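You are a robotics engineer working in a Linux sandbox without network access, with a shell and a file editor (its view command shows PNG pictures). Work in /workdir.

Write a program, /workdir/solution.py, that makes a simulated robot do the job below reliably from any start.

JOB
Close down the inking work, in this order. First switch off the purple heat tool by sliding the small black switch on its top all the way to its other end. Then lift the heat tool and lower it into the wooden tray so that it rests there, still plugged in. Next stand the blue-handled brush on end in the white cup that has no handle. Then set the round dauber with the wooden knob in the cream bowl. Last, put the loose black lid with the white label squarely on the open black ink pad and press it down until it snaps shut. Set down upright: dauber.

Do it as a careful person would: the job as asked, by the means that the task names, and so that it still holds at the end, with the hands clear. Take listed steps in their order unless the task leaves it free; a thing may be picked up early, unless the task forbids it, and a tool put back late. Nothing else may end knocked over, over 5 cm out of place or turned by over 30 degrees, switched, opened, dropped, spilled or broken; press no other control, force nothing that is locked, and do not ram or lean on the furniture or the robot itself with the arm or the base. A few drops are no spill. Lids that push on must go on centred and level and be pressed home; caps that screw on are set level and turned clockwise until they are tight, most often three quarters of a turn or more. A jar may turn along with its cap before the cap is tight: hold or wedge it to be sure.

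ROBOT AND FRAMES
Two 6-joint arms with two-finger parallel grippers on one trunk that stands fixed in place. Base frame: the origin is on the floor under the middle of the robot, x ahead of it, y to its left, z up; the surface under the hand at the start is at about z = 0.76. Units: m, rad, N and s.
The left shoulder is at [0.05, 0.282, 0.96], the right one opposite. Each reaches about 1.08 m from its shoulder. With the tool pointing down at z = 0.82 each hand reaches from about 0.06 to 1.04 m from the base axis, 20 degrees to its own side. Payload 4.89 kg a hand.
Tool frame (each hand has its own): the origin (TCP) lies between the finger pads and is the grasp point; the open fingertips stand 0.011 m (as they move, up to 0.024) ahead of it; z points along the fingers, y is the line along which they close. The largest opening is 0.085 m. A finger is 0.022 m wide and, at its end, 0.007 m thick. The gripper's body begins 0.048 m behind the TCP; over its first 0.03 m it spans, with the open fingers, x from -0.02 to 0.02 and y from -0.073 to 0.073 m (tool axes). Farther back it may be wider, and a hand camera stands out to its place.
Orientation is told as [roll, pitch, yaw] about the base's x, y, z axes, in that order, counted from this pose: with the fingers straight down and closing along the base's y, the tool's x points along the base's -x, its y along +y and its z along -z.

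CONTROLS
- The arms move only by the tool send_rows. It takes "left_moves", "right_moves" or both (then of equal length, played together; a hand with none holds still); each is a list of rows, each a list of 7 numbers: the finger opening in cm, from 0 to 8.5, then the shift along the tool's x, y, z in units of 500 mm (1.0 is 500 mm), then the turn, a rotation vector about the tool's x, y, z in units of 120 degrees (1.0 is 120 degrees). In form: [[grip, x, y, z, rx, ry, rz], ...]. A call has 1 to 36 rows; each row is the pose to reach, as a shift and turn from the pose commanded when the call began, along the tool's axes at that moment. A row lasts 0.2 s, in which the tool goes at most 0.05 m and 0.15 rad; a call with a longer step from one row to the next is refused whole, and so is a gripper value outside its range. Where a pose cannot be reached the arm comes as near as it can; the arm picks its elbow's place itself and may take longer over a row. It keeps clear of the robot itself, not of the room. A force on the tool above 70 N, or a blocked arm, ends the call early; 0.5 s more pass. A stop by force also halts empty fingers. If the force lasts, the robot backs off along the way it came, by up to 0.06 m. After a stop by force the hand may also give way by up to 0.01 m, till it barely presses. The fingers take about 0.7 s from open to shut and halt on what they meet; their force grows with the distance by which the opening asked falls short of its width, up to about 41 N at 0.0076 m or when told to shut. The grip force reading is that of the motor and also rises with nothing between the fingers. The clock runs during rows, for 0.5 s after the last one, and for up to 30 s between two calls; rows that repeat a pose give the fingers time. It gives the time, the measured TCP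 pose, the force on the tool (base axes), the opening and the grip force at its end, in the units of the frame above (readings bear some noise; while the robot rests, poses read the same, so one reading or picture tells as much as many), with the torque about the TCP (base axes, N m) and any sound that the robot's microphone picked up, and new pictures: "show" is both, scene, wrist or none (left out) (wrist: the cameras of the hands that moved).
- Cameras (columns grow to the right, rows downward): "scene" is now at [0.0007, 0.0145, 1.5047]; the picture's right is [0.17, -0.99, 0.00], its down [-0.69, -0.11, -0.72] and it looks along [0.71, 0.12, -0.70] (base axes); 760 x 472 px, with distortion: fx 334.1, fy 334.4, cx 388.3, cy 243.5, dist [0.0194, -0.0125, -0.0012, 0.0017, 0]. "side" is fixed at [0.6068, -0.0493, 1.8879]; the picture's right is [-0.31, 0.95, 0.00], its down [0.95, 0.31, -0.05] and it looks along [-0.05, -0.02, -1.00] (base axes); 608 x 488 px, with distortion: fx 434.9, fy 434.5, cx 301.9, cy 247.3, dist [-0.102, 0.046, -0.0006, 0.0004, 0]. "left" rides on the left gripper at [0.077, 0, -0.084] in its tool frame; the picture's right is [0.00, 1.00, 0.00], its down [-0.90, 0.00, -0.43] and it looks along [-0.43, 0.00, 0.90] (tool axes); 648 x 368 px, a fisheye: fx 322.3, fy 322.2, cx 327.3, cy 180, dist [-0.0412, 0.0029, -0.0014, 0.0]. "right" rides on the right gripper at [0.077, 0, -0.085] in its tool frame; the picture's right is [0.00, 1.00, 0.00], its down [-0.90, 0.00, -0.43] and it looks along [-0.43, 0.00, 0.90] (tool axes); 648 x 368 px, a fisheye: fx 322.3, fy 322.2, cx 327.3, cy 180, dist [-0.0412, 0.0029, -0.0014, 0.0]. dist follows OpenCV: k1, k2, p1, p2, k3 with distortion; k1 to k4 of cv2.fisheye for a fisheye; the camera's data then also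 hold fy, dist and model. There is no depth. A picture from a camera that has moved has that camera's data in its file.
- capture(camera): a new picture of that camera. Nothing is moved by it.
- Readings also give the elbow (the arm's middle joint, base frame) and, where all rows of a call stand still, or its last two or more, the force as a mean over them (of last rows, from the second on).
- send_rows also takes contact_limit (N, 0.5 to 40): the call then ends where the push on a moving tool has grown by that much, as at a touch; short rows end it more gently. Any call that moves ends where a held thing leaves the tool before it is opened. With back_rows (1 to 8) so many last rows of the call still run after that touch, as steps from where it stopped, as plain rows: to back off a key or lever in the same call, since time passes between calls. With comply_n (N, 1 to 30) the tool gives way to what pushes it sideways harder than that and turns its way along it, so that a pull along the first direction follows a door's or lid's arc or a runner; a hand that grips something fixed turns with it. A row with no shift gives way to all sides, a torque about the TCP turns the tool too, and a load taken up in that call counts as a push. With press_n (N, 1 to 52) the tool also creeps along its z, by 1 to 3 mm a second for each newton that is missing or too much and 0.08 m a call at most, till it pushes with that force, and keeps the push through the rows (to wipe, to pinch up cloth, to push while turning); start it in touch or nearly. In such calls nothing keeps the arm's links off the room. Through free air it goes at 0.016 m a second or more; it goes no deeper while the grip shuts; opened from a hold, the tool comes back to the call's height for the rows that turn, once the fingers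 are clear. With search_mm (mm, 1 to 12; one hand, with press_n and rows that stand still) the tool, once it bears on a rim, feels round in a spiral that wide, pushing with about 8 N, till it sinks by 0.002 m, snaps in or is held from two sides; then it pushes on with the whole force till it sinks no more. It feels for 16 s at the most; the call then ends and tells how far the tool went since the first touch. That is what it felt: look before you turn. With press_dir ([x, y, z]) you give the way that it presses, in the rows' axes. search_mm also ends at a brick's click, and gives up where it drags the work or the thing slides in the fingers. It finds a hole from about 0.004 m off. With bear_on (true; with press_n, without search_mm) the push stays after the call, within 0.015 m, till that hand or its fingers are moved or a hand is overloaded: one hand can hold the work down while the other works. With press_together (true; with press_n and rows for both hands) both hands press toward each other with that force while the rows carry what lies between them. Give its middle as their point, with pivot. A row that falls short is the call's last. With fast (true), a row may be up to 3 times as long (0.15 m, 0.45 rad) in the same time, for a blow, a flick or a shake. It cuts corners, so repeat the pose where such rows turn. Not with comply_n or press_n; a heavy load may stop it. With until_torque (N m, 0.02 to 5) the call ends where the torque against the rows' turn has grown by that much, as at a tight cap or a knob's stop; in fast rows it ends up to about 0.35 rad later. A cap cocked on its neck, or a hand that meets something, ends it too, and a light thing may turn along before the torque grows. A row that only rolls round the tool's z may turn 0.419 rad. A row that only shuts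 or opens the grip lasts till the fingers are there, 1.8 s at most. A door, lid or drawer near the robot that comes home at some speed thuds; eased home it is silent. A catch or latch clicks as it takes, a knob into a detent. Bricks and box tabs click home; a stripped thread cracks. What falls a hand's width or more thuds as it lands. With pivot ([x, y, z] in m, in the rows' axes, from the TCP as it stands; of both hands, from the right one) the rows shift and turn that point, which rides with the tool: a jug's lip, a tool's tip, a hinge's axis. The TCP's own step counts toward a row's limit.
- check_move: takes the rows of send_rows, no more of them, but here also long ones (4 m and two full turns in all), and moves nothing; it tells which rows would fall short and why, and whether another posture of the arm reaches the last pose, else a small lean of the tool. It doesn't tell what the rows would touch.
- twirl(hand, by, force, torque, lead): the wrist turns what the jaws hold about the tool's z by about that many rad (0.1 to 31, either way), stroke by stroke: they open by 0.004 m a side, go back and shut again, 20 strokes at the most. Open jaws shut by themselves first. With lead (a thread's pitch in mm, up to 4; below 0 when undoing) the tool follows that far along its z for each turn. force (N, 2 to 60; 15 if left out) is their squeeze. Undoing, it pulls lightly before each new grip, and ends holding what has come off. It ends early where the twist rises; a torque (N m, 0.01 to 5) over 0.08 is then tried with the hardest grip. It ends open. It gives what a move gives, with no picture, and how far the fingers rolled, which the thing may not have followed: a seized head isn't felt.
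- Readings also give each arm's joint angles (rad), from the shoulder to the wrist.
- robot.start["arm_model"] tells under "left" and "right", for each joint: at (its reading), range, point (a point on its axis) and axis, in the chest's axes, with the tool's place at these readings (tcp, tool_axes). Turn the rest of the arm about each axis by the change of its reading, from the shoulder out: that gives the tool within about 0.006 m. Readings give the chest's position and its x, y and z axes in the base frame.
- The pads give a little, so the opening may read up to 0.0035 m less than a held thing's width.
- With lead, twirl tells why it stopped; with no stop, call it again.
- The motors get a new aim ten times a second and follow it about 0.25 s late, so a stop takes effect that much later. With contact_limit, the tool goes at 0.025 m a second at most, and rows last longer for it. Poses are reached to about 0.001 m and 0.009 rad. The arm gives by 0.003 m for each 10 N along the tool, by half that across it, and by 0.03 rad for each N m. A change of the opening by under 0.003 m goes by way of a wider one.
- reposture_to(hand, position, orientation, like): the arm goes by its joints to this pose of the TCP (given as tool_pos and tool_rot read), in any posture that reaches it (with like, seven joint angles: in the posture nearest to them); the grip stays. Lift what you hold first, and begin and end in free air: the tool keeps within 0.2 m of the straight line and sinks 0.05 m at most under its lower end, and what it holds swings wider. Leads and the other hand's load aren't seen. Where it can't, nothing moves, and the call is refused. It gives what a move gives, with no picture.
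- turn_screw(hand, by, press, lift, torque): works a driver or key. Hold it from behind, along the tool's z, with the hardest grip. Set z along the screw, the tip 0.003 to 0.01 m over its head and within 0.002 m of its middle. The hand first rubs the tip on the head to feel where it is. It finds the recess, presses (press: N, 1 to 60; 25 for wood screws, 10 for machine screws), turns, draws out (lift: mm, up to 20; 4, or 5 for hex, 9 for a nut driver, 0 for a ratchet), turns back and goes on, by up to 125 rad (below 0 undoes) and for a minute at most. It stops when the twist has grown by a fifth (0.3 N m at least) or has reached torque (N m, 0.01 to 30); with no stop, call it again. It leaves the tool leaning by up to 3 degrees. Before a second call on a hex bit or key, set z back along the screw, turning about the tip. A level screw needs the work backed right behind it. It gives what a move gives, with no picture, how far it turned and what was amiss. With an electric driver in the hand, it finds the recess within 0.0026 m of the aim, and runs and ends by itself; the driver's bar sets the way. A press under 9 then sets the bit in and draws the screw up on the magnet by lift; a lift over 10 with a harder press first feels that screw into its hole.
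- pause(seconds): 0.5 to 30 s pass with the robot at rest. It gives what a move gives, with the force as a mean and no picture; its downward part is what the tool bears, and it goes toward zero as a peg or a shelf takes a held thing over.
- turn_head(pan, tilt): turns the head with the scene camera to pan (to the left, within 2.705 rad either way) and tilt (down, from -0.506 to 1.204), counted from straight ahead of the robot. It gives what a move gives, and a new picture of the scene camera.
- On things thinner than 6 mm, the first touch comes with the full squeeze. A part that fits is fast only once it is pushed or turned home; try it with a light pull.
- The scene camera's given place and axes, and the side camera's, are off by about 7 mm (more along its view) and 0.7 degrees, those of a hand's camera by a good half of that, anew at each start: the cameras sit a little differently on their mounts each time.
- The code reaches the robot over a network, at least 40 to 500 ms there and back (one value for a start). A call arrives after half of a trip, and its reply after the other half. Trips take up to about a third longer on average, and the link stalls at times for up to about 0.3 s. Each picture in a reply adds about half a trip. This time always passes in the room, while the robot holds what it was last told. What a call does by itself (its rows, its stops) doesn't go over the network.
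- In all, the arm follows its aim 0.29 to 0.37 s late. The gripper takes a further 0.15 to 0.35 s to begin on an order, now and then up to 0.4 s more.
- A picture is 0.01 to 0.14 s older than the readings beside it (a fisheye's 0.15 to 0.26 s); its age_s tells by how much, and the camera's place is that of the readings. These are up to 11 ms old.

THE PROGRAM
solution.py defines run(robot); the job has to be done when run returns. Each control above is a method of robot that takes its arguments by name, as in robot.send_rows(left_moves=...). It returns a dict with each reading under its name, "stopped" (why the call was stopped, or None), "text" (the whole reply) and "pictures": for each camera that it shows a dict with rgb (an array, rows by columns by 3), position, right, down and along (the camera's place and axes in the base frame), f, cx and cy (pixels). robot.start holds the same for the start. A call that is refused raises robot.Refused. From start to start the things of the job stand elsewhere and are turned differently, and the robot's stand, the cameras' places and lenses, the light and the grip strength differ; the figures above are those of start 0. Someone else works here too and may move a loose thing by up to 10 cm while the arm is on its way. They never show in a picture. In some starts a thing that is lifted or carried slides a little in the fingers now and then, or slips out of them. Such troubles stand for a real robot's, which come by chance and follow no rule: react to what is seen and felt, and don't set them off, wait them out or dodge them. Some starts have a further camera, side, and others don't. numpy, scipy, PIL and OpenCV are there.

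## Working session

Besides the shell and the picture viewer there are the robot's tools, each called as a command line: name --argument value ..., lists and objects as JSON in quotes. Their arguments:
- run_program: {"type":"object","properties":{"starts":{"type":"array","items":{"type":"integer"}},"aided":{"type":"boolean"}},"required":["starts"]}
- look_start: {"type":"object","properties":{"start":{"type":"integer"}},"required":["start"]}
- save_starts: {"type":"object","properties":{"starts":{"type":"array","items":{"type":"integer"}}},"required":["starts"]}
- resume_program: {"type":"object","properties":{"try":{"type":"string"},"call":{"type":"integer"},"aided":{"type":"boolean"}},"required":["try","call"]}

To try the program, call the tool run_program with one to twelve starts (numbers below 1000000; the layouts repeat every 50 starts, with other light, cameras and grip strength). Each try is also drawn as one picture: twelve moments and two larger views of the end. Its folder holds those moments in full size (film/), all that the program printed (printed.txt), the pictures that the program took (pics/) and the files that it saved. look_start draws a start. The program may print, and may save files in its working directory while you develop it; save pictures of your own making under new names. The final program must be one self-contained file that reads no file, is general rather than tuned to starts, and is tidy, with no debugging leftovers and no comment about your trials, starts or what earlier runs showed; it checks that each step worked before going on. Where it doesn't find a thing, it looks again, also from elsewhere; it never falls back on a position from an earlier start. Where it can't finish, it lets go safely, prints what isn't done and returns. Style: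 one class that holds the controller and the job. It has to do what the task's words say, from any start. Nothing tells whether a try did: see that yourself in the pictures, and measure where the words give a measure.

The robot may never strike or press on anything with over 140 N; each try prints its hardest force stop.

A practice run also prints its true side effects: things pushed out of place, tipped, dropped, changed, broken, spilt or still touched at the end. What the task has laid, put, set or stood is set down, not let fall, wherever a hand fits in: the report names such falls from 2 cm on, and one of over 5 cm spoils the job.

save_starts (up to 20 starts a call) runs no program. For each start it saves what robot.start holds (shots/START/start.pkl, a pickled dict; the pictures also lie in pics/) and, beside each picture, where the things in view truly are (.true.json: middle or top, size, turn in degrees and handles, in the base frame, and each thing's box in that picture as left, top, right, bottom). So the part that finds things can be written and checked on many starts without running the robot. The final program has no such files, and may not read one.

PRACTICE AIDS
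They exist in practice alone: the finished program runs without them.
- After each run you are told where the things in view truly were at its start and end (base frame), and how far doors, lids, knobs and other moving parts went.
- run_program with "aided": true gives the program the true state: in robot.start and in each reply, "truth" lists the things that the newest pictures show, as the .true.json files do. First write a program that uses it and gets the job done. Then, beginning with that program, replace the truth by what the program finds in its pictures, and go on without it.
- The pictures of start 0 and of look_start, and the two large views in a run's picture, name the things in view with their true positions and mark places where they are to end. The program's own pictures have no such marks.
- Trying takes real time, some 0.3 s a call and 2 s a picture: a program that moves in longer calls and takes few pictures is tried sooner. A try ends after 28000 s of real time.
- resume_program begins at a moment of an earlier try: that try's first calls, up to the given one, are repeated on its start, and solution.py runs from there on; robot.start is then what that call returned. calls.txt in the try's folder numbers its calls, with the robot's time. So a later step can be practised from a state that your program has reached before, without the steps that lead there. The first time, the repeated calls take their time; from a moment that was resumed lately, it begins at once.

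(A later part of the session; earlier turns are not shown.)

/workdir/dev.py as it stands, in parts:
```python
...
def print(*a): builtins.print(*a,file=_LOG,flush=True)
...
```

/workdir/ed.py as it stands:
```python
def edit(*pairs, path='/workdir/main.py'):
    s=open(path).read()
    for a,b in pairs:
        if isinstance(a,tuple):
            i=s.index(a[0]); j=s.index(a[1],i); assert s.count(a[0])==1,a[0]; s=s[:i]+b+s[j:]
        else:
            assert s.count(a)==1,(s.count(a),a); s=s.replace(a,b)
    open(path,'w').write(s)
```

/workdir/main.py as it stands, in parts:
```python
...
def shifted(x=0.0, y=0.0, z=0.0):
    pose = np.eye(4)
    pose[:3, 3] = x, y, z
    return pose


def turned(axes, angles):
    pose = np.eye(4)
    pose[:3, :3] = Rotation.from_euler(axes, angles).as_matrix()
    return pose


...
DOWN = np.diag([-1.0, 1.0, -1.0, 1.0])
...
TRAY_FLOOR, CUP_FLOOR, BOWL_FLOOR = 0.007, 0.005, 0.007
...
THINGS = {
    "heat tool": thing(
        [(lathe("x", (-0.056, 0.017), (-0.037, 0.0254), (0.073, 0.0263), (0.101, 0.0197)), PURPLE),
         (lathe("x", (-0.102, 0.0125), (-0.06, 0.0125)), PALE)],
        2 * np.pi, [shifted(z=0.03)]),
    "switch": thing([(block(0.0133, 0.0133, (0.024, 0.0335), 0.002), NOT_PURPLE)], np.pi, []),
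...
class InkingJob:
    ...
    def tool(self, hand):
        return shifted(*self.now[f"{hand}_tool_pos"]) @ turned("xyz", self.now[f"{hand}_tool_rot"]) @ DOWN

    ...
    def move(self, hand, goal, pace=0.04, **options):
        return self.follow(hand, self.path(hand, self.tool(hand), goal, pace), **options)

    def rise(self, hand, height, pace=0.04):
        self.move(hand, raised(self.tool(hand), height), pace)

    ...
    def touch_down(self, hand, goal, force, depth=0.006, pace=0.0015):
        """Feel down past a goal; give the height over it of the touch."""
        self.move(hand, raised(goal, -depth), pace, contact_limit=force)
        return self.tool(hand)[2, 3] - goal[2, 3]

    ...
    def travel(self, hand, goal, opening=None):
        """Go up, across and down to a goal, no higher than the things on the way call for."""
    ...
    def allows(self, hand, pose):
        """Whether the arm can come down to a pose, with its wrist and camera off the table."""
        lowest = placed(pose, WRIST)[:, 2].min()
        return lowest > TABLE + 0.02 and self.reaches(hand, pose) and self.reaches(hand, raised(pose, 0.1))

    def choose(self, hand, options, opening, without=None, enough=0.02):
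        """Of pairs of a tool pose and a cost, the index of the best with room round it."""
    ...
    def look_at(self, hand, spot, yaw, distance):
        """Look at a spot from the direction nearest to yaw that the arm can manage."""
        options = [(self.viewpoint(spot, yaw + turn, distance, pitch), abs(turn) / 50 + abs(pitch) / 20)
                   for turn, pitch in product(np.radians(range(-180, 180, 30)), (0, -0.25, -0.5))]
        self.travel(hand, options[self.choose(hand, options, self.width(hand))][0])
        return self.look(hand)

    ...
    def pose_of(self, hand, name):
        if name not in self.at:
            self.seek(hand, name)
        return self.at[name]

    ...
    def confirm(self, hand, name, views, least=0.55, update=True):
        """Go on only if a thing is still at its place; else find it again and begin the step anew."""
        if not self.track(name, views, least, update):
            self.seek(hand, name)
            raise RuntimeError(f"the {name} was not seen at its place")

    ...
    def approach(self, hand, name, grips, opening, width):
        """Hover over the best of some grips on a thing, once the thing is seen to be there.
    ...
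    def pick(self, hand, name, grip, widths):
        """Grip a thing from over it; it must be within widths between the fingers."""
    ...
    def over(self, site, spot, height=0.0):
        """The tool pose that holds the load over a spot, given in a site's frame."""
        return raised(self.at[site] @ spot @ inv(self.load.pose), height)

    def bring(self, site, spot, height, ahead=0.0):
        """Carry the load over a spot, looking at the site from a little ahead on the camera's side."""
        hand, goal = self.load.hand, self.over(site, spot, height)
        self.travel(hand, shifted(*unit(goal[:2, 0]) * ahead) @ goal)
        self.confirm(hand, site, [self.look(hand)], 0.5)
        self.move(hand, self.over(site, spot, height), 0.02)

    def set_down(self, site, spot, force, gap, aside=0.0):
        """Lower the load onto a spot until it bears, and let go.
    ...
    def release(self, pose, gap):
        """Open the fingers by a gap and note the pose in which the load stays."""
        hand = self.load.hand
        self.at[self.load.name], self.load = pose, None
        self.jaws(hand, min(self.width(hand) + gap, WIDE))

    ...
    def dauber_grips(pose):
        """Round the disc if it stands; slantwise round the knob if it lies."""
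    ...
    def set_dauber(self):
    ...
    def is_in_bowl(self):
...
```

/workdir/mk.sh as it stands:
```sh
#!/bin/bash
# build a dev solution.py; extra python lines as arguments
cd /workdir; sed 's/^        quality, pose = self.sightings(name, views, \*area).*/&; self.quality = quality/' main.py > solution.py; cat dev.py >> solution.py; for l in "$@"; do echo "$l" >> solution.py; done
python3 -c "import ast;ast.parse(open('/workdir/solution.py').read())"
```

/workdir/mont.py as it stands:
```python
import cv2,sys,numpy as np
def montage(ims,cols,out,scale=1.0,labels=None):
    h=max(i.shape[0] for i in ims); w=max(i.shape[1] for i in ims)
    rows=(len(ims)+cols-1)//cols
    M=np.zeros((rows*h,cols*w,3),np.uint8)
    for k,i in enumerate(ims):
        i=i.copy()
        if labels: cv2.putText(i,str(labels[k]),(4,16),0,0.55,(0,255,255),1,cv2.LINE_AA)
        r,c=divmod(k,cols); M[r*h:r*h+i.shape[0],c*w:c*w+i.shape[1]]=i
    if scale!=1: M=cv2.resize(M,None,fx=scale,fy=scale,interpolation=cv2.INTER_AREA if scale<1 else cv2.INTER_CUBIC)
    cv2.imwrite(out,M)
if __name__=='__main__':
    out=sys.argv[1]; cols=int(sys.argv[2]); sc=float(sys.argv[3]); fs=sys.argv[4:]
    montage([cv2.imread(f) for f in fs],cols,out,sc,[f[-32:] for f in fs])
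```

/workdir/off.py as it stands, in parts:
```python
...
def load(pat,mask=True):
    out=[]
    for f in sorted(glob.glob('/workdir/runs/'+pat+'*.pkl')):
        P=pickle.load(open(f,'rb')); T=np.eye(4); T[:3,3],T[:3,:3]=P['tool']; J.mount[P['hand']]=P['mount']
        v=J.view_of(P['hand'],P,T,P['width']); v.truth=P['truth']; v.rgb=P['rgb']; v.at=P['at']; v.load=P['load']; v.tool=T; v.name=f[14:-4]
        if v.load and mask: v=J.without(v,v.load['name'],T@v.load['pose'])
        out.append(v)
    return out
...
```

```bash
cd /workdir && cp main.py main_v3.py && python3 - <<'EOF'
from ed import edit
edit((("    def set_dauber(self):","    def is_in_bowl(self):"),
'''    def set_dauber(self):
        hand, name = "left", "dauber"
        spots = [shifted(z=BOWL_FLOOR) @ turned("z", yaw) for yaw in np.radians(range(-180, 180, 15))]
        if not self.load:
            bowl, pose = self.pose_of(hand, "bowl"), self.pose_of(hand, name)
            if not stands(pose):
                # A hand that holds the knob slantwise has no view of the bowl.
                self.confirm(hand, "bowl", [self.look_at(hand, bowl[:3, 3], 0, 0.24)])
            grips = [(grip, cost) for grip, cost in self.dauber_grips(pose)
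                     if any(self.allows(hand, bowl @ spot @ grip) for spot in spots)]
            grip = self.approach(hand, name, grips, 0.055 if stands(pose) else 0.042, 0.025)
            self.pick(hand, name, grip, (0.018, 0.038))
            self.rise(hand, 0.03, 0.015)
        self.pose_of(hand, "bowl")
        spot = spots[self.choose(hand, [(self.over("bowl", spot), 0) for spot in spots], 0.043)]
        if stands(self.load.origin):
            self.bring("bowl", spot, 0.065)
            self.set_down("bowl", spot, 2, 0.01)
        else:
            self.travel(hand, self.over("bowl", spot, 0.05))
            self.touch_down(hand, self.over("bowl", spot), 2, 0.008)
            self.release(self.at["bowl"] @ spot, 0.01)
        self.move(hand, self.tool(hand) @ shifted(z=-0.07), 0.015)

'''),
("        if pose[2, 2] > 0.8:\n            return [(shifted(z=0.01)","        if stands(pose):\n            return [(shifted(z=0.01)"),
("        if not THINGS[name].period and pose[2, 2] > 0.8:","        if not THINGS[name].period and stands(pose):"),
("        period = model.period if stance[2, 2] > 0.9 else 2 * np.pi","        period = model.period if stands(stance) else 2 * np.pi"),
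("def yaw_of(pose):",'''def stands(pose):
    return pose[2, 2] > 0.8


def yaw_of(pose):'''))
EOF
cat dev.py; cat lg.sh; ls runs | tail -20
```

```text
# ---------------------------------------------------------------- dev wrapper
import pickle, time, traceback, builtins
_N={'heat tool':'heat tool','tray':'tray for finished cards','brush':'wash brush','cup':'rinsing cup','dauber':'ink dauber','bowl':'dye bowl','pad':'black ink pad','lid':'ink pad lid','card':'kraft backing card','tag':'white tag'}
_LOG=open('log.txt','w')
def print(*a): builtins.print(*a,file=_LOG,flush=True)
np.set_printoptions(precision=1,suppress=True,linewidth=200)
class Spy:
    def __init__(s,robot):
        s.r=robot; s.start=robot.start; s.Refused=robot.Refused; s.truth={}; s.first={}; s.calls=0; s.job=None; s.t=0; s.other=None; s.take(s.start)
    def take(s,o):
        s.t=o.get('t',s.t)
        for th in o.get('truth') or []:
            n=th['name']
            if n=='ink pad lid':
                if s.other is None and th['centre'][2]>0.772 and th['centre'][0]>0.88: s.other=th['centre']
                if s.other is not None and norm(np.subtract(s.other,th['centre']))<0.01: continue
            old=s.truth.get(n); s.first.setdefault(n,th); s.truth[n]=th
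            held=s.job and s.job.load and _N[s.job.load.name]==n
            if old and 'cord' not in n and 'switch' not in n and not held and not getattr(s,'was',None)==n and norm(np.subtract(old['centre'],th['centre']))>0.004:
                print('   MOVED',n,old['centre'],old.get('yaw'),'->',th['centre'],th.get('yaw'),th.get('tilt'))
            if held: s.was=n
            elif getattr(s,'was',None)==n: s.was=None
        for l in o['text'].split('\n'):
            if 'heard' in l: print('  ',l)
        if o.get('stopped') and 'as much as was asked' not in o['stopped']: print('   STOP',o['stopped'][:160])
        return o
    def __getattr__(s,k):
        def f(**kw):
            s.calls+=1; return s.take(getattr(s.r,k)(**kw))
        return f
class Dev(InkingJob):
    n=0
    def err(s,name,p):
        t=s.robot.truth.get(_N.get(name))
        if not t: return ''
        c=placed(p,{'dauber':(0,0,0.035),'lid':(0,0,0.0065),'cup':(0,0,0.04),'bowl':(0,0,0.0215),'tray':(0,0,0.0125),'pad':(0,0,0.0085),'heat tool':(0,0,-0.002)}.get(name,(0,0,0)))
        per=THINGS[name].period; dy=(yaw_of(p)-np.radians(t['yaw'])+per/2)%per-per/2 if per else 0
        return f"err {(c-t['centre'])*1000} {np.degrees(dy):.1f} tilt {t['tilt']}"
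    def view_of(s,hand,picture,tool,opening):
        import inspect
        tag='-'.join([f.function for f in inspect.stack()[1:8] if f.function not in('look','f','g','run','attempt','<listcomp>','<module>')][:2][::-1])
        P=dict(picture); P.update(tool=(tool[:3,3],tool[:3,:3]),truth=dict(s.robot.truth),hand=hand,tag=tag,width=opening,mount=s.mount[hand],at=dict(s.at),load=s.load and dict(vars(s.load)))
        pickle.dump(P,open(f'{s.n:02d}_{tag}.pkl','wb')); s.tag=f'{s.n:02d} c{s.robot.calls} {tag}'; s.n+=1
        return super().view_of(hand,picture,tool,opening)
    def fit(s,*a,**k):
        s.last=super().fit(*a,**k); s.sup=s.last[1]; return s.last
    def best_fit(s,name,*a,**k):
        r=super().best_fit(name,*a,**k); s.sup=r[1]
        if not getattr(s,'finding',0): print('  ',s.tag,'best',name,round(r[1],2),s.err(name,r[0]))
        return r
    def switch_on(s,*a):
        r=super().switch_on(*a)
        if not getattr(s,'finding',0): print('   switch at',round(r[0]*1000,1),s.robot.truth.get('heat tool switch',{}).get('now'))
        return r
    def sightings(s,*a,**k):
        s.finding=1; r=super().sightings(*a,**k); s.finding=0; return r
    def find(s,name,*a,**k):
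        s.finding=1; r=super().find(name,*a,**k); s.finding=0
        print('  ',s.tag,'find',name,r,round(getattr(s,'quality',0),2),s.err(name,s.at[name]) if r else ''); return r
    def track(s,name,*a,**k):
        r=super().track(name,*a,**k); print('  ',s.tag,'track',name,r,round(s.last[1],2),s.err(name,s.last[0])); return r
    def measure_load(s,view):
        s.finding=1; super().measure_load(view); s.finding=0
    def look(s,hand):
        v=super().look(hand); L=s.load
        if L and L.hand==hand:
            T=s.tool(hand); print('  ',s.tag,'load',L.name,round(s.sup,2) if L.name=='lid' else '',s.err(L.name,T@L.pose),'w',round(s.width(hand)*1000,1))
        return v
    def touch_down(s,*a,**k):
        r=super().touch_down(*a,**k); print('   touch',round(r*1000,1),bool(s.now['stopped'])); return r
    dropped=()
    def follow(s,hand,poses,**k):
        D=globals().get('DROP',{})
        if s.load and s.load.name in D and s.load.name not in s.dropped and not k and apart(poses[0],poses[-1])>0.06 and (s.load.name!='brush' or apart(poses[-1],s.at['cup'])<0.2):
            rng=np.random.default_rng(int(np.abs(s.robot.start['right_tool_pos']).sum()*1e4)+len(s.load.name)+globals().get('SEED',0))
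            s.dropped+=(s.load.name,); lo,hi,tilt=D[s.load.name]; fr=rng.uniform(lo,hi); n=max(int(len(poses)*fr),1)
            super().follow(hand,poses[:n])
            if tilt: s.move(hand,s.tool(hand)@shifted(z=0.02)@turned('y',tilt*rng.choice([-1,1]))@shifted(z=-0.02))
            print('   DROP',s.load.name,round(fr,2),s.tool(hand)[:3,3]*1000)
            L=s.load; s.load=None; s.jaws(hand,min(s.width(hand)+0.02,WIDE)); s.at[L.name]=shifted(*s.tool(hand)[:2,3],TABLE)@THINGS[L.name].stances[0]; s.jaws(hand,0)
            raise RuntimeError('injected drop')
        r=super().follow(hand,poses,**k)
        if 'press_n' in k and hand=='right': print('   press',r,s.now[hand+'_wrist_force'],(s.tool(hand)-poses[-1])[:3,3]*1000,s.opening[hand])
        return r
    def trace_cord(s,*a,**k):
        r=super().trace_cord(*a,**k); np.save('cord.npy',r); print('   cord',np.degrees(r[::10,2]).round()); return r
    def attempt(s,*a):
        f=[x for x in a if callable(x)][0]; print('STEP',f.__name__,'call',s.robot.calls,'t',s.robot.t)
        if f.__name__==globals().get('STOP_AT'):
            s.look_at('right',(0.62,-0.3,TABLE),0,0.42); s.look_at('right',(0.62,-0.3,TABLE),-1.6,0.42); raise SystemExit
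        if f.__name__ in globals().get('SKIP',()): return True
        r=super().attempt(*a); print('RESULT',f.__name__,r); return r
def run(robot):
    spy=Spy(robot); j=spy.job=Dev(spy); t=time.process_time()
    try: j.run()
    except SystemExit: pass
    except Exception: print(traceback.format_exc()); builtins.print('CRASH')
    for n,th in spy.truth.items():
        a=spy.first[n]; d=norm(np.subtract(a['centre'],th['centre'])); y=abs((th.get('yaw',0)-a.get('yaw',0)+90)%180-90)
        if (d>0.004 or y>5) and 'cord' not in n: print('END',n,f'moved {d*1000:.0f} turned {y:.0f}',th['centre'],th.get('tilt'),th.get('now',''))
    print('cpu',round(time.process_time()-t),'t',spy.t,'pics',j.n)
#!/bin/bash
# short digest of run folders
for d in "$@"; do echo "== $d"; grep -E "Trouble|DROP|MOVED|STOP|False|END (kraft|white|pink|square|scrap|black|rins|dye|tray)|Not done|Error|cpu" $d/log.txt | grep -v "touch .* False" | cut -c1-190 | head -${N:-30}; done
018_start17
018_start19
018_start21
018_start22
018_start23
018_start24
018_start26
018_start27
018_start7
019_start50
019_start53
019_start54
019_start59
019_start62
019_start63
020_start50
020_start53
020_start59
020_start62
020_start63
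```

```bash
cd /workdir && ls runs/020_start53 runs/020_start53/film; sed -n 160,180p runs/020_start53/calls.txt | cut -c1-220; grep -n "close_pad" -A14 runs/020_start53/log.txt | head -60 | cut -c1-200
```

```text
runs/020_start53:
00_prepare-survey.pkl
01_prepare-survey.pkl
02_prepare-survey.pkl
03_prepare-survey.pkl
04_prepare-look_at.pkl
05_prepare-look_at.pkl
06_prepare-survey.pkl
07_prepare-survey.pkl
08_prepare-survey.pkl
09_prepare-survey.pkl
10_prepare-look_at.pkl
11_prepare-look_at.pkl
12_set_dauber-approach.pkl
13_pick-descend.pkl
14_pick-descend.pkl
15_is_in_bowl-look_at.pkl
16_set_dauber-approach.pkl
17_find_near-look_at.pkl
18_find_near-look_at.pkl
19_find_near-look_at.pkl
20_is_in_bowl-look_at.pkl
21_set_dauber-approach.pkl
22_pick-descend.pkl
23_pick-descend.pkl
24_set_dauber-bring.pkl
25_find_near-look_at.pkl
26_find_near-look_at.pkl
27_find_near-look_at.pkl
28_set_dauber-bring.pkl
29_find_near-look_at.pkl
30_find_near-look_at.pkl
31_find_near-look_at.pkl
32_set_dauber-bring.pkl
33_find_near-look_at.pkl
34_find_near-look_at.pkl
35_find_near-look_at.pkl
36_set_dauber-bring.pkl
37_find_near-look_at.pkl
38_find_near-look_at.pkl
39_find_near-look_at.pkl
40_set_dauber-bring.pkl
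41_find_near-look_at.pkl
42_find_near-look_at.pkl
43_find_near-look_at.pkl
44_set_dauber-bring.pkl
45_set_dauber-set_down.pkl
46_is_in_bowl-look_at.pkl
47_close_pad-look_at.pkl
48_close_pad-approach.pkl
49_pick-descend.pkl
50_pick-descend.pkl
51_close_pad-look_at.pkl
52_close_pad-approach.pkl
53_find_near-look_at.pkl
54_find_near-look_at.pkl
55_find_near-look_at.pkl
56_close_pad-look_at.pkl
57_close_pad-approach.pkl
58_pick-descend.pkl
59_close_pad-look_at.pkl
60_close_pad-approach.pkl
61_pick-descend.pkl
62_close_pad-look_at.pkl
63_close_pad-approach.pkl
64_pick-descend.pkl
65_pick-descend.pkl
66_close_pad-bring.pkl
67_safely-close_pad.pkl
68_safely-is_shut.pkl
calls.txt
film
film.png
log.txt
pics
printed.txt
solution.py

runs/020_start53/film:
00_0s.png
01_26s.png
02_46s.png
03_74s.png
04_118s.png
05_149s.png
06_187s.png
07_237s.png
08_283s.png
09_360s.png
10_429s.png
11_532s.png
160 353.4 s capture
161 359.9 s send_rows
162 361.6 s send_rows
163 363.5 s send_rows
164 364.7 s send_rows
165 370.0 s send_rows
166 371.3 s send_rows
167 371.6 s capture
168 375.4 s send_rows
169 376.7 s send_rows
170 377.0 s capture
171 381.6 s send_rows
172 382.9 s send_rows
173 383.2 s capture
174 386.9 s send_rows
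175 388.2 s send_rows
176 388.6 s capture
177 391.1 s send_rows
178 392.4 s send_rows
179 392.7 s capture
180 394.0 s send_rows
71:STEP close_pad call 167 t 371.3
72:   47 c170 close_pad-look_at track pad True 0.9 err [ 0.1  0.2 -0.5] -0.2 tilt 0
73-   MOVED rinsing cup [0.797, 0.063, 0.8] -97.0 -> [0.739, 0.049, 0.8] -99.0 0
74:   48 c173 close_pad-approach track lid True 0.89 err [-0.3 -0.7  0.5] 0.0 tilt 0
75-   49 c176 pick-descend track lid True 0.89 err [-0.5 -0.6  0.5] -0.2 tilt 0
76-   50 c179 pick-descend track lid True 0.89 err [-0.5 -0.7  0.5] -0.0 tilt 0
77-   DROP lid 0.69 [835.4 113.9 877.5]
78-   heard: thud
79-Trouble: injected drop.
80:   51 c191 close_pad-look_at track pad True 0.92 err [-0.2  0.9 -0.5] 0.6 tilt 0
81:   52 c194 close_pad-approach track lid False 0.25 err [10.9 36.4 -1.5] 54.5 tilt 2
82-   55 c203 find_near-look_at find lid True 0.7 err [0.2 0.4 0.1] 0.3 tilt 2
83-Trouble: the lid was not seen at its place.
84:   56 c206 close_pad-look_at track pad True 0.92 err [ 0.1  0.2 -0.5] 0.7 tilt 0
85:   57 c209 close_pad-approach track lid True 0.84 err [0.8 0.9 0.1] 0.3 tilt 2
86-   58 c212 pick-descend track lid True 0.9 err [0.6 0.9 0.1] 0.4 tilt 2
87-Trouble: something is in the way.
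88:   59 c217 close_pad-look_at track pad True 0.9 err [ 0.2  0.3 -0.5] 0.8 tilt 0
89:   60 c220 close_pad-approach track lid True 0.84 err [ 0.3 -0.4  0.1] 0.1 tilt 2
90-   61 c223 pick-descend track lid True 0.82 err [ 0.2 -0.5  0.1] 0.3 tilt 2
91-Trouble: something is in the way.
92:   62 c228 close_pad-look_at track pad True 0.9 err [-0.   0.2 -0.5] 0.7 tilt 0
93:   63 c231 close_pad-approach track lid True 0.88 err [0.3 0.8 0.1] 0.2 tilt 2
94-   64 c234 pick-descend track lid True 0.89 err [0.6 0.6 0.1] 0.2 tilt 2
95-   65 c237 pick-descend track lid True 0.7 err [0.4 0.8 0.1] 0.2 tilt 2
96:   66 c245 close_pad-bring load lid 0.91 err [ 0.7 -0.4 -0.7] 0.2 tilt 1 w 69.2
97:   66 c245 close_pad-bring track pad True 0.96 err [ 0.6 -0.6 -0.5] 1.3 tilt 0
98:   67 c249 safely-close_pad load lid 0.85 err [ 1.1 -2.3 -0.8] 0.4 tilt 0 w 69.2
99-   touch 1.3 True
100-   heard: snap
101-   68 c257 safely-is_shut track lid True 0.72 err [ 0.4 -0.4 -1.9] -0.2 tilt 0
102:RESULT close_pad True
103-STEP slide_papers_back call 258 t 530.4
104-END rinsing cup moved 62 turned 3 [0.737, 0.048, 0.8] 0 
105-END ink dauber moved 362 turned 42 [0.626, 0.467, 0.802] 0 
106-END dye bowl moved 5 turned 0 [0.625, 0.466, 0.782] 0 
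107-END ink pad lid moved 250 turned 17 [0.861, 0.193, 0.777] 0 
108-cpu 81 t 531.7 pics 69
```

```bash
cd /workdir && cat off.py && python3 - <<'EOF'
import pickle, numpy as np
np.set_printoptions(precision=3,suppress=True)
for f in ('46_is_in_bowl-look_at','47_close_pad-look_at','48_close_pad-approach'):
    P=pickle.load(open(f'runs/020_start53/{f}.pkl','rb'))
    print(f,P['tool'][0],P['tool'][1][:,0],P['tool'][1][:,2],P['width'],P['truth']['rinsing cup']['centre'],P['at']['cup'][:3,3],P['at']['lid'][:3,3])
EOF
cat runs/020_start53/printed.txt | head
```

```text
import glob,pickle,time,sys
exec(compile(open('/workdir/main.py').read(),'main','exec'))
from mont import montage
N={'heat tool':'heat tool','tray':'tray for finished cards','brush':'wash brush','cup':'rinsing cup','dauber':'ink dauber','bowl':'dye bowl','pad':'black ink pad','lid':'ink pad lid','card':'kraft backing card','tag':'white tag'}
CZ={'dauber':0.035,'lid':0.0065,'cup':0.04,'bowl':0.0215,'tray':0.0125,'pad':0.0085,'heat tool':-0.002,'brush':0,'card':0,'tag':0}
J=InkingJob(SimpleNamespace(start={}))
def load(pat,mask=True):
    out=[]
    for f in sorted(glob.glob('/workdir/runs/'+pat+'*.pkl')):
        P=pickle.load(open(f,'rb')); T=np.eye(4); T[:3,3],T[:3,:3]=P['tool']; J.mount[P['hand']]=P['mount']
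        v=J.view_of(P['hand'],P,T,P['width']); v.truth=P['truth']; v.rgb=P['rgb']; v.at=P['at']; v.load=P['load']; v.tool=T; v.name=f[14:-4]
        if v.load and mask: v=J.without(v,v.load['name'],T@v.load['pose'])
        out.append(v)
    return out
def err(v,name,p):
    t=v.truth[N[name]]; per=THINGS[name].period; dy=(yaw_of(p)-np.radians(t['yaw'])+per/2)%per-per/2 if per else 0
    return f"{(placed(p,(0,0,CZ[name]))-t['centre'])*1000} yaw {np.degrees(dy):.1f} tilt {np.degrees(np.arccos(min(1,p[2,2]))):.0f}/{t['tilt']}"
def draw(v,items):
    im=v.rgb[...,::-1].copy(); im[v.clear==0]=im[v.clear==0]//2+np.uint8([60,0,0])
    for name,p in items:
        for r in J.edges(v,THINGS[name].parts,p,2.0):
            u=J.project(v,r[:3]); cv2.circle(im,(int(u[0]*16),int(u[1]*16)),20,(0,255,0) if r[6]>0.5 and abs(r[5])<1.5 else (0,0,255),-1,cv2.LINE_AA,4)
    return im
def show(rows,cols=3,sc=0.8): montage([draw(v,it) for v,it in rows],cols,'/workdir/v/a.png',sc,[v.name[-36:] for v,_ in rows])
np.set_printoptions(precision=1,suppress=True,linewidth=200)
46_is_in_bowl-look_at [0.65  0.466 0.89 ] [-1.     0.002  0.002] [-0.002  0.    -1.   ] 0.0348 [0.797, 0.063, 0.8] [0.797 0.063 0.76 ] [ 0.77 -0.04  0.76]
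47_close_pad-look_at [0.884 0.191 0.872] [-1.     0.002  0.002] [-0.002  0.    -1.   ] 0.0348 [0.797, 0.063, 0.8] [0.797 0.063 0.76 ] [ 0.77 -0.04  0.76]
48_close_pad-approach [ 0.771 -0.06   0.877] [-0.002 -1.    -0.003] [ 0.012  0.003 -1.   ] 0.0817 [0.739, 0.049, 0.8] [0.797 0.063 0.76 ] [ 0.77 -0.04  0.76]
```

```bash
cd /workdir && ./mk.sh "SKIP=('switch_off','stow_tool','stand_brush','slide_papers_back','close_pad')" "DROP={'dauber':(0.2,1.05,0.7)}"
```

```text
(no output)
```

run_program --starts '[53,62,63,57,66,71]' --aided true

```text
start 53: the program ran to its end; ended at 439 s after 219 calls; force stops 0; side effects: dauber tipped; dauber was dropped, not set down; ink dauber was let fall 5 cm into its place; picture: runs/021_start53/film.png
truly, at the start (base frame, m): heat tool switch middle [0.89, -0.286, 0.82], slid to 0.012 (shut 0.0, open 0.012); heat tool middle [0.89, -0.285, 0.788], turned -64.0 degrees; tray for finished cards middle [0.621, -0.082, 0.772], turned -112.0 degrees; wash brush middle [0.489, 0.015, 0.765], turned 94.0 degrees; rinsing cup middle [0.797, 0.063, 0.8], turned -97.0 degrees; ink dauber middle [0.86, 0.191, 0.814], turned -90.0 degrees; dye bowl middle [0.63, 0.465, 0.782], turned -172.0 degrees; black ink pad middle [0.86, 0.191, 0.771], turned -74.0 degrees; heat tool cord middle [0.692, -0.44, 0.765]
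truly, at the end (base frame, m): heat tool switch middle [0.89, -0.286, 0.82], slid to 0.012 (shut 0.0, open 0.012); heat tool middle [0.89, -0.285, 0.788], turned -64.0 degrees; tray for finished cards middle [0.621, -0.082, 0.772], turned -112.0 degrees; wash brush middle [0.489, 0.015, 0.765], turned 94.0 degrees; rinsing cup middle [0.797, 0.063, 0.8], turned -97.0 degrees; ink dauber middle [0.626, 0.455, 0.797], turned 142.0 degrees; dye bowl middle [0.627, 0.472, 0.782], turned -169.0 degrees; black ink pad middle [0.86, 0.19, 0.771], turned -74.0 degrees
truly, parts that move: heat tool switch slides from 0 (shut) to 12 (open) mm: 12 at the start, 12 to 12 on the way, 12 at the end

start 62: the program ran to its end; ended at 220 s after 99 calls; force stops 0; side effects: none; picture: runs/021_start62/film.png
truly, at the start (base frame, m): heat tool switch middle [0.76, -0.326, 0.82], slid to 0.012 (shut 0.0, open 0.012); heat tool middle [0.76, -0.325, 0.788], turned -102.0 degrees; tray for finished cards middle [0.486, -0.184, 0.772], turned -14.0 degrees; wash brush middle [0.45, 0.189, 0.765], turned 10.0 degrees; rinsing cup middle [0.583, 0.032, 0.8], turned -96.0 degrees; ink dauber middle [0.81, 0.191, 0.814], turned -90.0 degrees; dye bowl middle [0.586, 0.38, 0.782], turned -22.0 degrees; black ink pad middle [0.81, 0.191, 0.771], turned -74.0 degrees; white tag middle [0.69, -0.26, 0.76], turned -96.0 degrees; square acrylic block middle [0.702, 0.178, 0.77], turned -77.0 degrees; heat tool cord middle [0.59, -0.466, 0.765]; kraft backing card middle [0.685, -0.4, 0.76], turned -86.0 degrees; long lettering stamp middle [0.702, 0.178, 0.764], turned 103.0 degrees
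truly, at the end (base frame, m): heat tool switch middle [0.76, -0.326, 0.82], slid to 0.012 (shut 0.0, open 0.012); heat tool middle [0.76, -0.325, 0.788], turned -102.0 degrees; tray for finished cards middle [0.486, -0.184, 0.772], turned -14.0 degrees; wash brush middle [0.45, 0.189, 0.765], turned 10.0 degrees; rinsing cup middle [0.583, 0.032, 0.8], turned -96.0 degrees; ink dauber middle [0.589, 0.377, 0.802], turned -25.0 degrees; dye bowl middle [0.586, 0.38, 0.782], turned -22.0 degrees; black ink pad middle [0.81, 0.191, 0.771], turned -74.0 degrees; heat tool cord middle [0.59, -0.466, 0.765]
truly, parts that move: heat tool switch slides from 0 (shut) to 12 (open) mm: 12 at the start, 12 to 12 on the way, 12 at the end

start 63: the program ran to its end; ended at 248 s after 100 calls; force stops 0; side effects: none; picture: runs/021_start63/film.png
truly, at the start (base frame, m): heat tool switch middle [0.84, -0.31, 0.82], slid to 0.012 (shut 0.0, open 0.012); heat tool middle [0.839, -0.309, 0.788], turned -77.0 degrees; tray for finished cards middle [0.556, -0.145, 0.772], turned -27.0 degrees; wash brush middle [0.474, 0.143, 0.765], turned 125.0 degrees; rinsing cup middle [0.626, 0.184, 0.8], turned 76.0 degrees; ink dauber middle [0.86, 0.191, 0.814], turned -90.0 degrees; dye bowl middle [0.518, 0.435, 0.782], turned 171.0 degrees; black ink pad middle [0.86, 0.191, 0.771], turned -74.0 degrees; white tag middle [0.74, -0.26, 0.76], turned -96.0 degrees; kraft backing card middle [0.735, -0.4, 0.76], turned -86.0 degrees; heat tool cord middle [0.662, -0.454, 0.765]; ink pad lid middle [0.77, -0.04, 0.766], turned -90.0 degrees; square acrylic block middle [0.752, 0.178, 0.77], turned -77.0 degrees; long lettering stamp middle [0.752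, 0.178, 0.764], turned 103.0 degrees; heat tool plug middle [0.895, -0.473, 0.835], turned 180.0 degrees
truly, at the end (base frame, m): heat tool switch middle [0.84, -0.31, 0.82], slid to 0.012 (shut 0.0, open 0.012); heat tool middle [0.839, -0.309, 0.788], turned -77.0 degrees; tray for finished cards middle [0.556, -0.145, 0.772], turned -27.0 degrees; wash brush middle [0.474, 0.143, 0.765], turned 125.0 degrees; rinsing cup middle [0.626, 0.184, 0.8], turned 76.0 degrees; ink dauber middle [0.513, 0.436, 0.802], turned -79.0 degrees; dye bowl middle [0.518, 0.436, 0.782], turned 172.0 degrees; black ink pad middle [0.859, 0.19, 0.771], turned -74.0 degrees; heat tool cord middle [0.662, -0.454, 0.765]
truly, parts that move: heat tool switch slides from 0 (shut) to 12 (open) mm: 12 at the start, 12 to 12 on the way, 12 at the end

start 57: the program ran to its end; ended at 234 s after 100 calls; force stops 0; side effects: none; picture: runs/021_start57/film.png
truly, at the start (base frame, m): heat tool switch middle [0.919, -0.316, 0.82], slid to 0.012 (shut 0.0, open 0.012); heat tool middle [0.919, -0.317, 0.788], turned 88.0 degrees; tray for finished cards middle [0.553, -0.181, 0.772], turned -138.0 degrees; wash brush middle [0.487, 0.093, 0.765], turned 86.0 degrees; rinsing cup middle [0.648, -0.011, 0.8], turned 4.0 degrees; ink dauber middle [0.86, 0.191, 0.814], turned -90.0 degrees; dye bowl middle [0.487, 0.337, 0.782], turned 88.0 degrees; black ink pad middle [0.86, 0.191, 0.771], turned -74.0 degrees; white tag middle [0.74, -0.26, 0.76], turned -96.0 degrees; heat tool cord middle [0.702, -0.366, 0.766]; kraft backing card middle [0.735, -0.4, 0.76], turned -86.0 degrees; ink pad lid middle [0.77, -0.04, 0.766], turned -90.0 degrees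; square acrylic block middle [0.752, 0.178, 0.77], turned -77.0 degrees; long lettering stamp middle [0.752, 0.178, 0.764], turned 103.0 degrees
truly, at the end (base frame, m): heat tool switch middle [0.919, -0.316, 0.82], slid to 0.012 (shut 0.0, open 0.012); heat tool middle [0.919, -0.317, 0.788], turned 88.0 degrees; tray for finished cards middle [0.553, -0.181, 0.772], turned -138.0 degrees; wash brush middle [0.487, 0.093, 0.765], turned 86.0 degrees; rinsing cup middle [0.648, -0.011, 0.8], turned 4.0 degrees; ink dauber middle [0.486, 0.339, 0.802], turned -69.0 degrees; dye bowl middle [0.487, 0.337, 0.782], turned 88.0 degrees; black ink pad middle [0.86, 0.191, 0.771], turned -73.0 degrees
truly, parts that move: heat tool switch slides from 0 (shut) to 12 (open) mm: 12 at the start, 12 to 12 on the way, 12 at the end

start 66: the program ran to its end; ended at 157 s after 65 calls; force stops 0; side effects: dauber was dropped, not set down; ink dauber was let fall 6 cm into its place; picture: runs/021_start66/film.png
truly, at the start (base frame, m): heat tool switch middle [0.804, -0.308, 0.82], slid to 0.012 (shut 0.0, open 0.012); heat tool middle [0.804, -0.309, 0.788], turned 87.0 degrees; tray for finished cards middle [0.475, -0.196, 0.772], turned -9.0 degrees; wash brush middle [0.435, 0.045, 0.765], turned -81.0 degrees; rinsing cup middle [0.529, 0.079, 0.8], turned -104.0 degrees; ink dauber middle [0.76, 0.191, 0.814], turned -90.0 degrees; dye bowl middle [0.488, 0.417, 0.782], turned -178.0 degrees; black ink pad middle [0.76, 0.191, 0.771], turned -74.0 degrees; heat tool cord middle [0.59, -0.359, 0.765]; white tag middle [0.64, -0.26, 0.76], turned -96.0 degrees; kraft backing card middle [0.635, -0.4, 0.76], turned -86.0 degrees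; heat tool plug middle [0.795, -0.473, 0.835], turned 180.0 degrees; square acrylic block middle [0.652, 0.178, 0.77], turned -77.0 degrees; long lettering stamp middle [0.652, 0.178, 0.764], turned 103.0 degrees; ink pad lid middle [0.67, -0.04, 0.766], turned -90.0 degrees; task lamp plug middle [0.905, -0.473, 0.835], turned 180.0 degrees
truly, at the end (base frame, m): heat tool switch middle [0.804, -0.308, 0.82], slid to 0.012 (shut 0.0, open 0.012); heat tool middle [0.804, -0.309, 0.788], turned 87.0 degrees; tray for finished cards middle [0.475, -0.196, 0.772], turned -9.0 degrees; wash brush middle [0.435, 0.045, 0.765], turned -81.0 degrees; rinsing cup middle [0.529, 0.079, 0.8], turned -104.0 degrees; ink dauber middle [0.499, 0.417, 0.802], turned -98.0 degrees; dye bowl middle [0.488, 0.417, 0.782], turned -178.0 degrees; black ink pad middle [0.76, 0.191, 0.771], turned -74.0 degrees; heat tool cord middle [0.59, -0.359, 0.765]; kraft backing card middle [0.635, -0.4, 0.76], turned -86.0 degrees
truly, parts that move: heat tool switch slides from 0 (shut) to 12 (open) mm: 12 at the start, 12 to 12 on the way, 12 at the end

start 71: the program ran to its end; ended at 225 s after 99 calls; force stops 0; side effects: none; picture: runs/021_start71/film.png
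truly, at the start (base frame, m): heat tool switch middle [0.784, -0.362, 0.82], slid to 0.012 (shut 0.0, open 0.012); heat tool middle [0.784, -0.361, 0.788], turned -79.0 degrees; tray for finished cards middle [0.459, -0.195, 0.772], turned -99.0 degrees; wash brush middle [0.47, 0.123, 0.765], turned -82.0 degrees; rinsing cup middle [0.567, 0.147, 0.8], turned -91.0 degrees; ink dauber middle [0.81, 0.141, 0.814], turned -90.0 degrees; dye bowl middle [0.452, 0.34, 0.782], turned 146.0 degrees; black ink pad middle [0.81, 0.141, 0.771], turned -74.0 degrees; square acrylic block middle [0.702, 0.128, 0.77], turned -77.0 degrees; long lettering stamp middle [0.702, 0.128, 0.764], turned 103.0 degrees; pink ledger card middle [0.766, 0.333, 0.763], turned -82.0 degrees; heat tool cord middle [0.609, -0.506, 0.765]; ink pad lid middle [0.72, -0.09, 0.766], turned -90.0 degrees; scrap paper sheet middle [0.806, 0.372, 0.763]; small monogram stamp middle [0.878, 0.101, 0.764], turned -106.0 degrees
truly, at the end (base frame, m): heat tool switch middle [0.784, -0.362, 0.82], slid to 0.012 (shut 0.0, open 0.012); heat tool middle [0.784, -0.361, 0.788], turned -79.0 degrees; tray for finished cards middle [0.459, -0.195, 0.772], turned -99.0 degrees; wash brush middle [0.47, 0.123, 0.765], turned -82.0 degrees; rinsing cup middle [0.56, 0.145, 0.8], turned -92.0 degrees; ink dauber middle [0.447, 0.339, 0.802], turned -49.0 degrees; dye bowl middle [0.452, 0.34, 0.782], turned 146.0 degrees; black ink pad middle [0.81, 0.141, 0.771], turned -74.0 degrees; heat tool cord middle [0.609, -0.506, 0.765]
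truly, parts that move: heat tool switch slides from 0 (shut) to 12 (open) mm: 12 at the start, 12 to 12 on the way, 12 at the end
```

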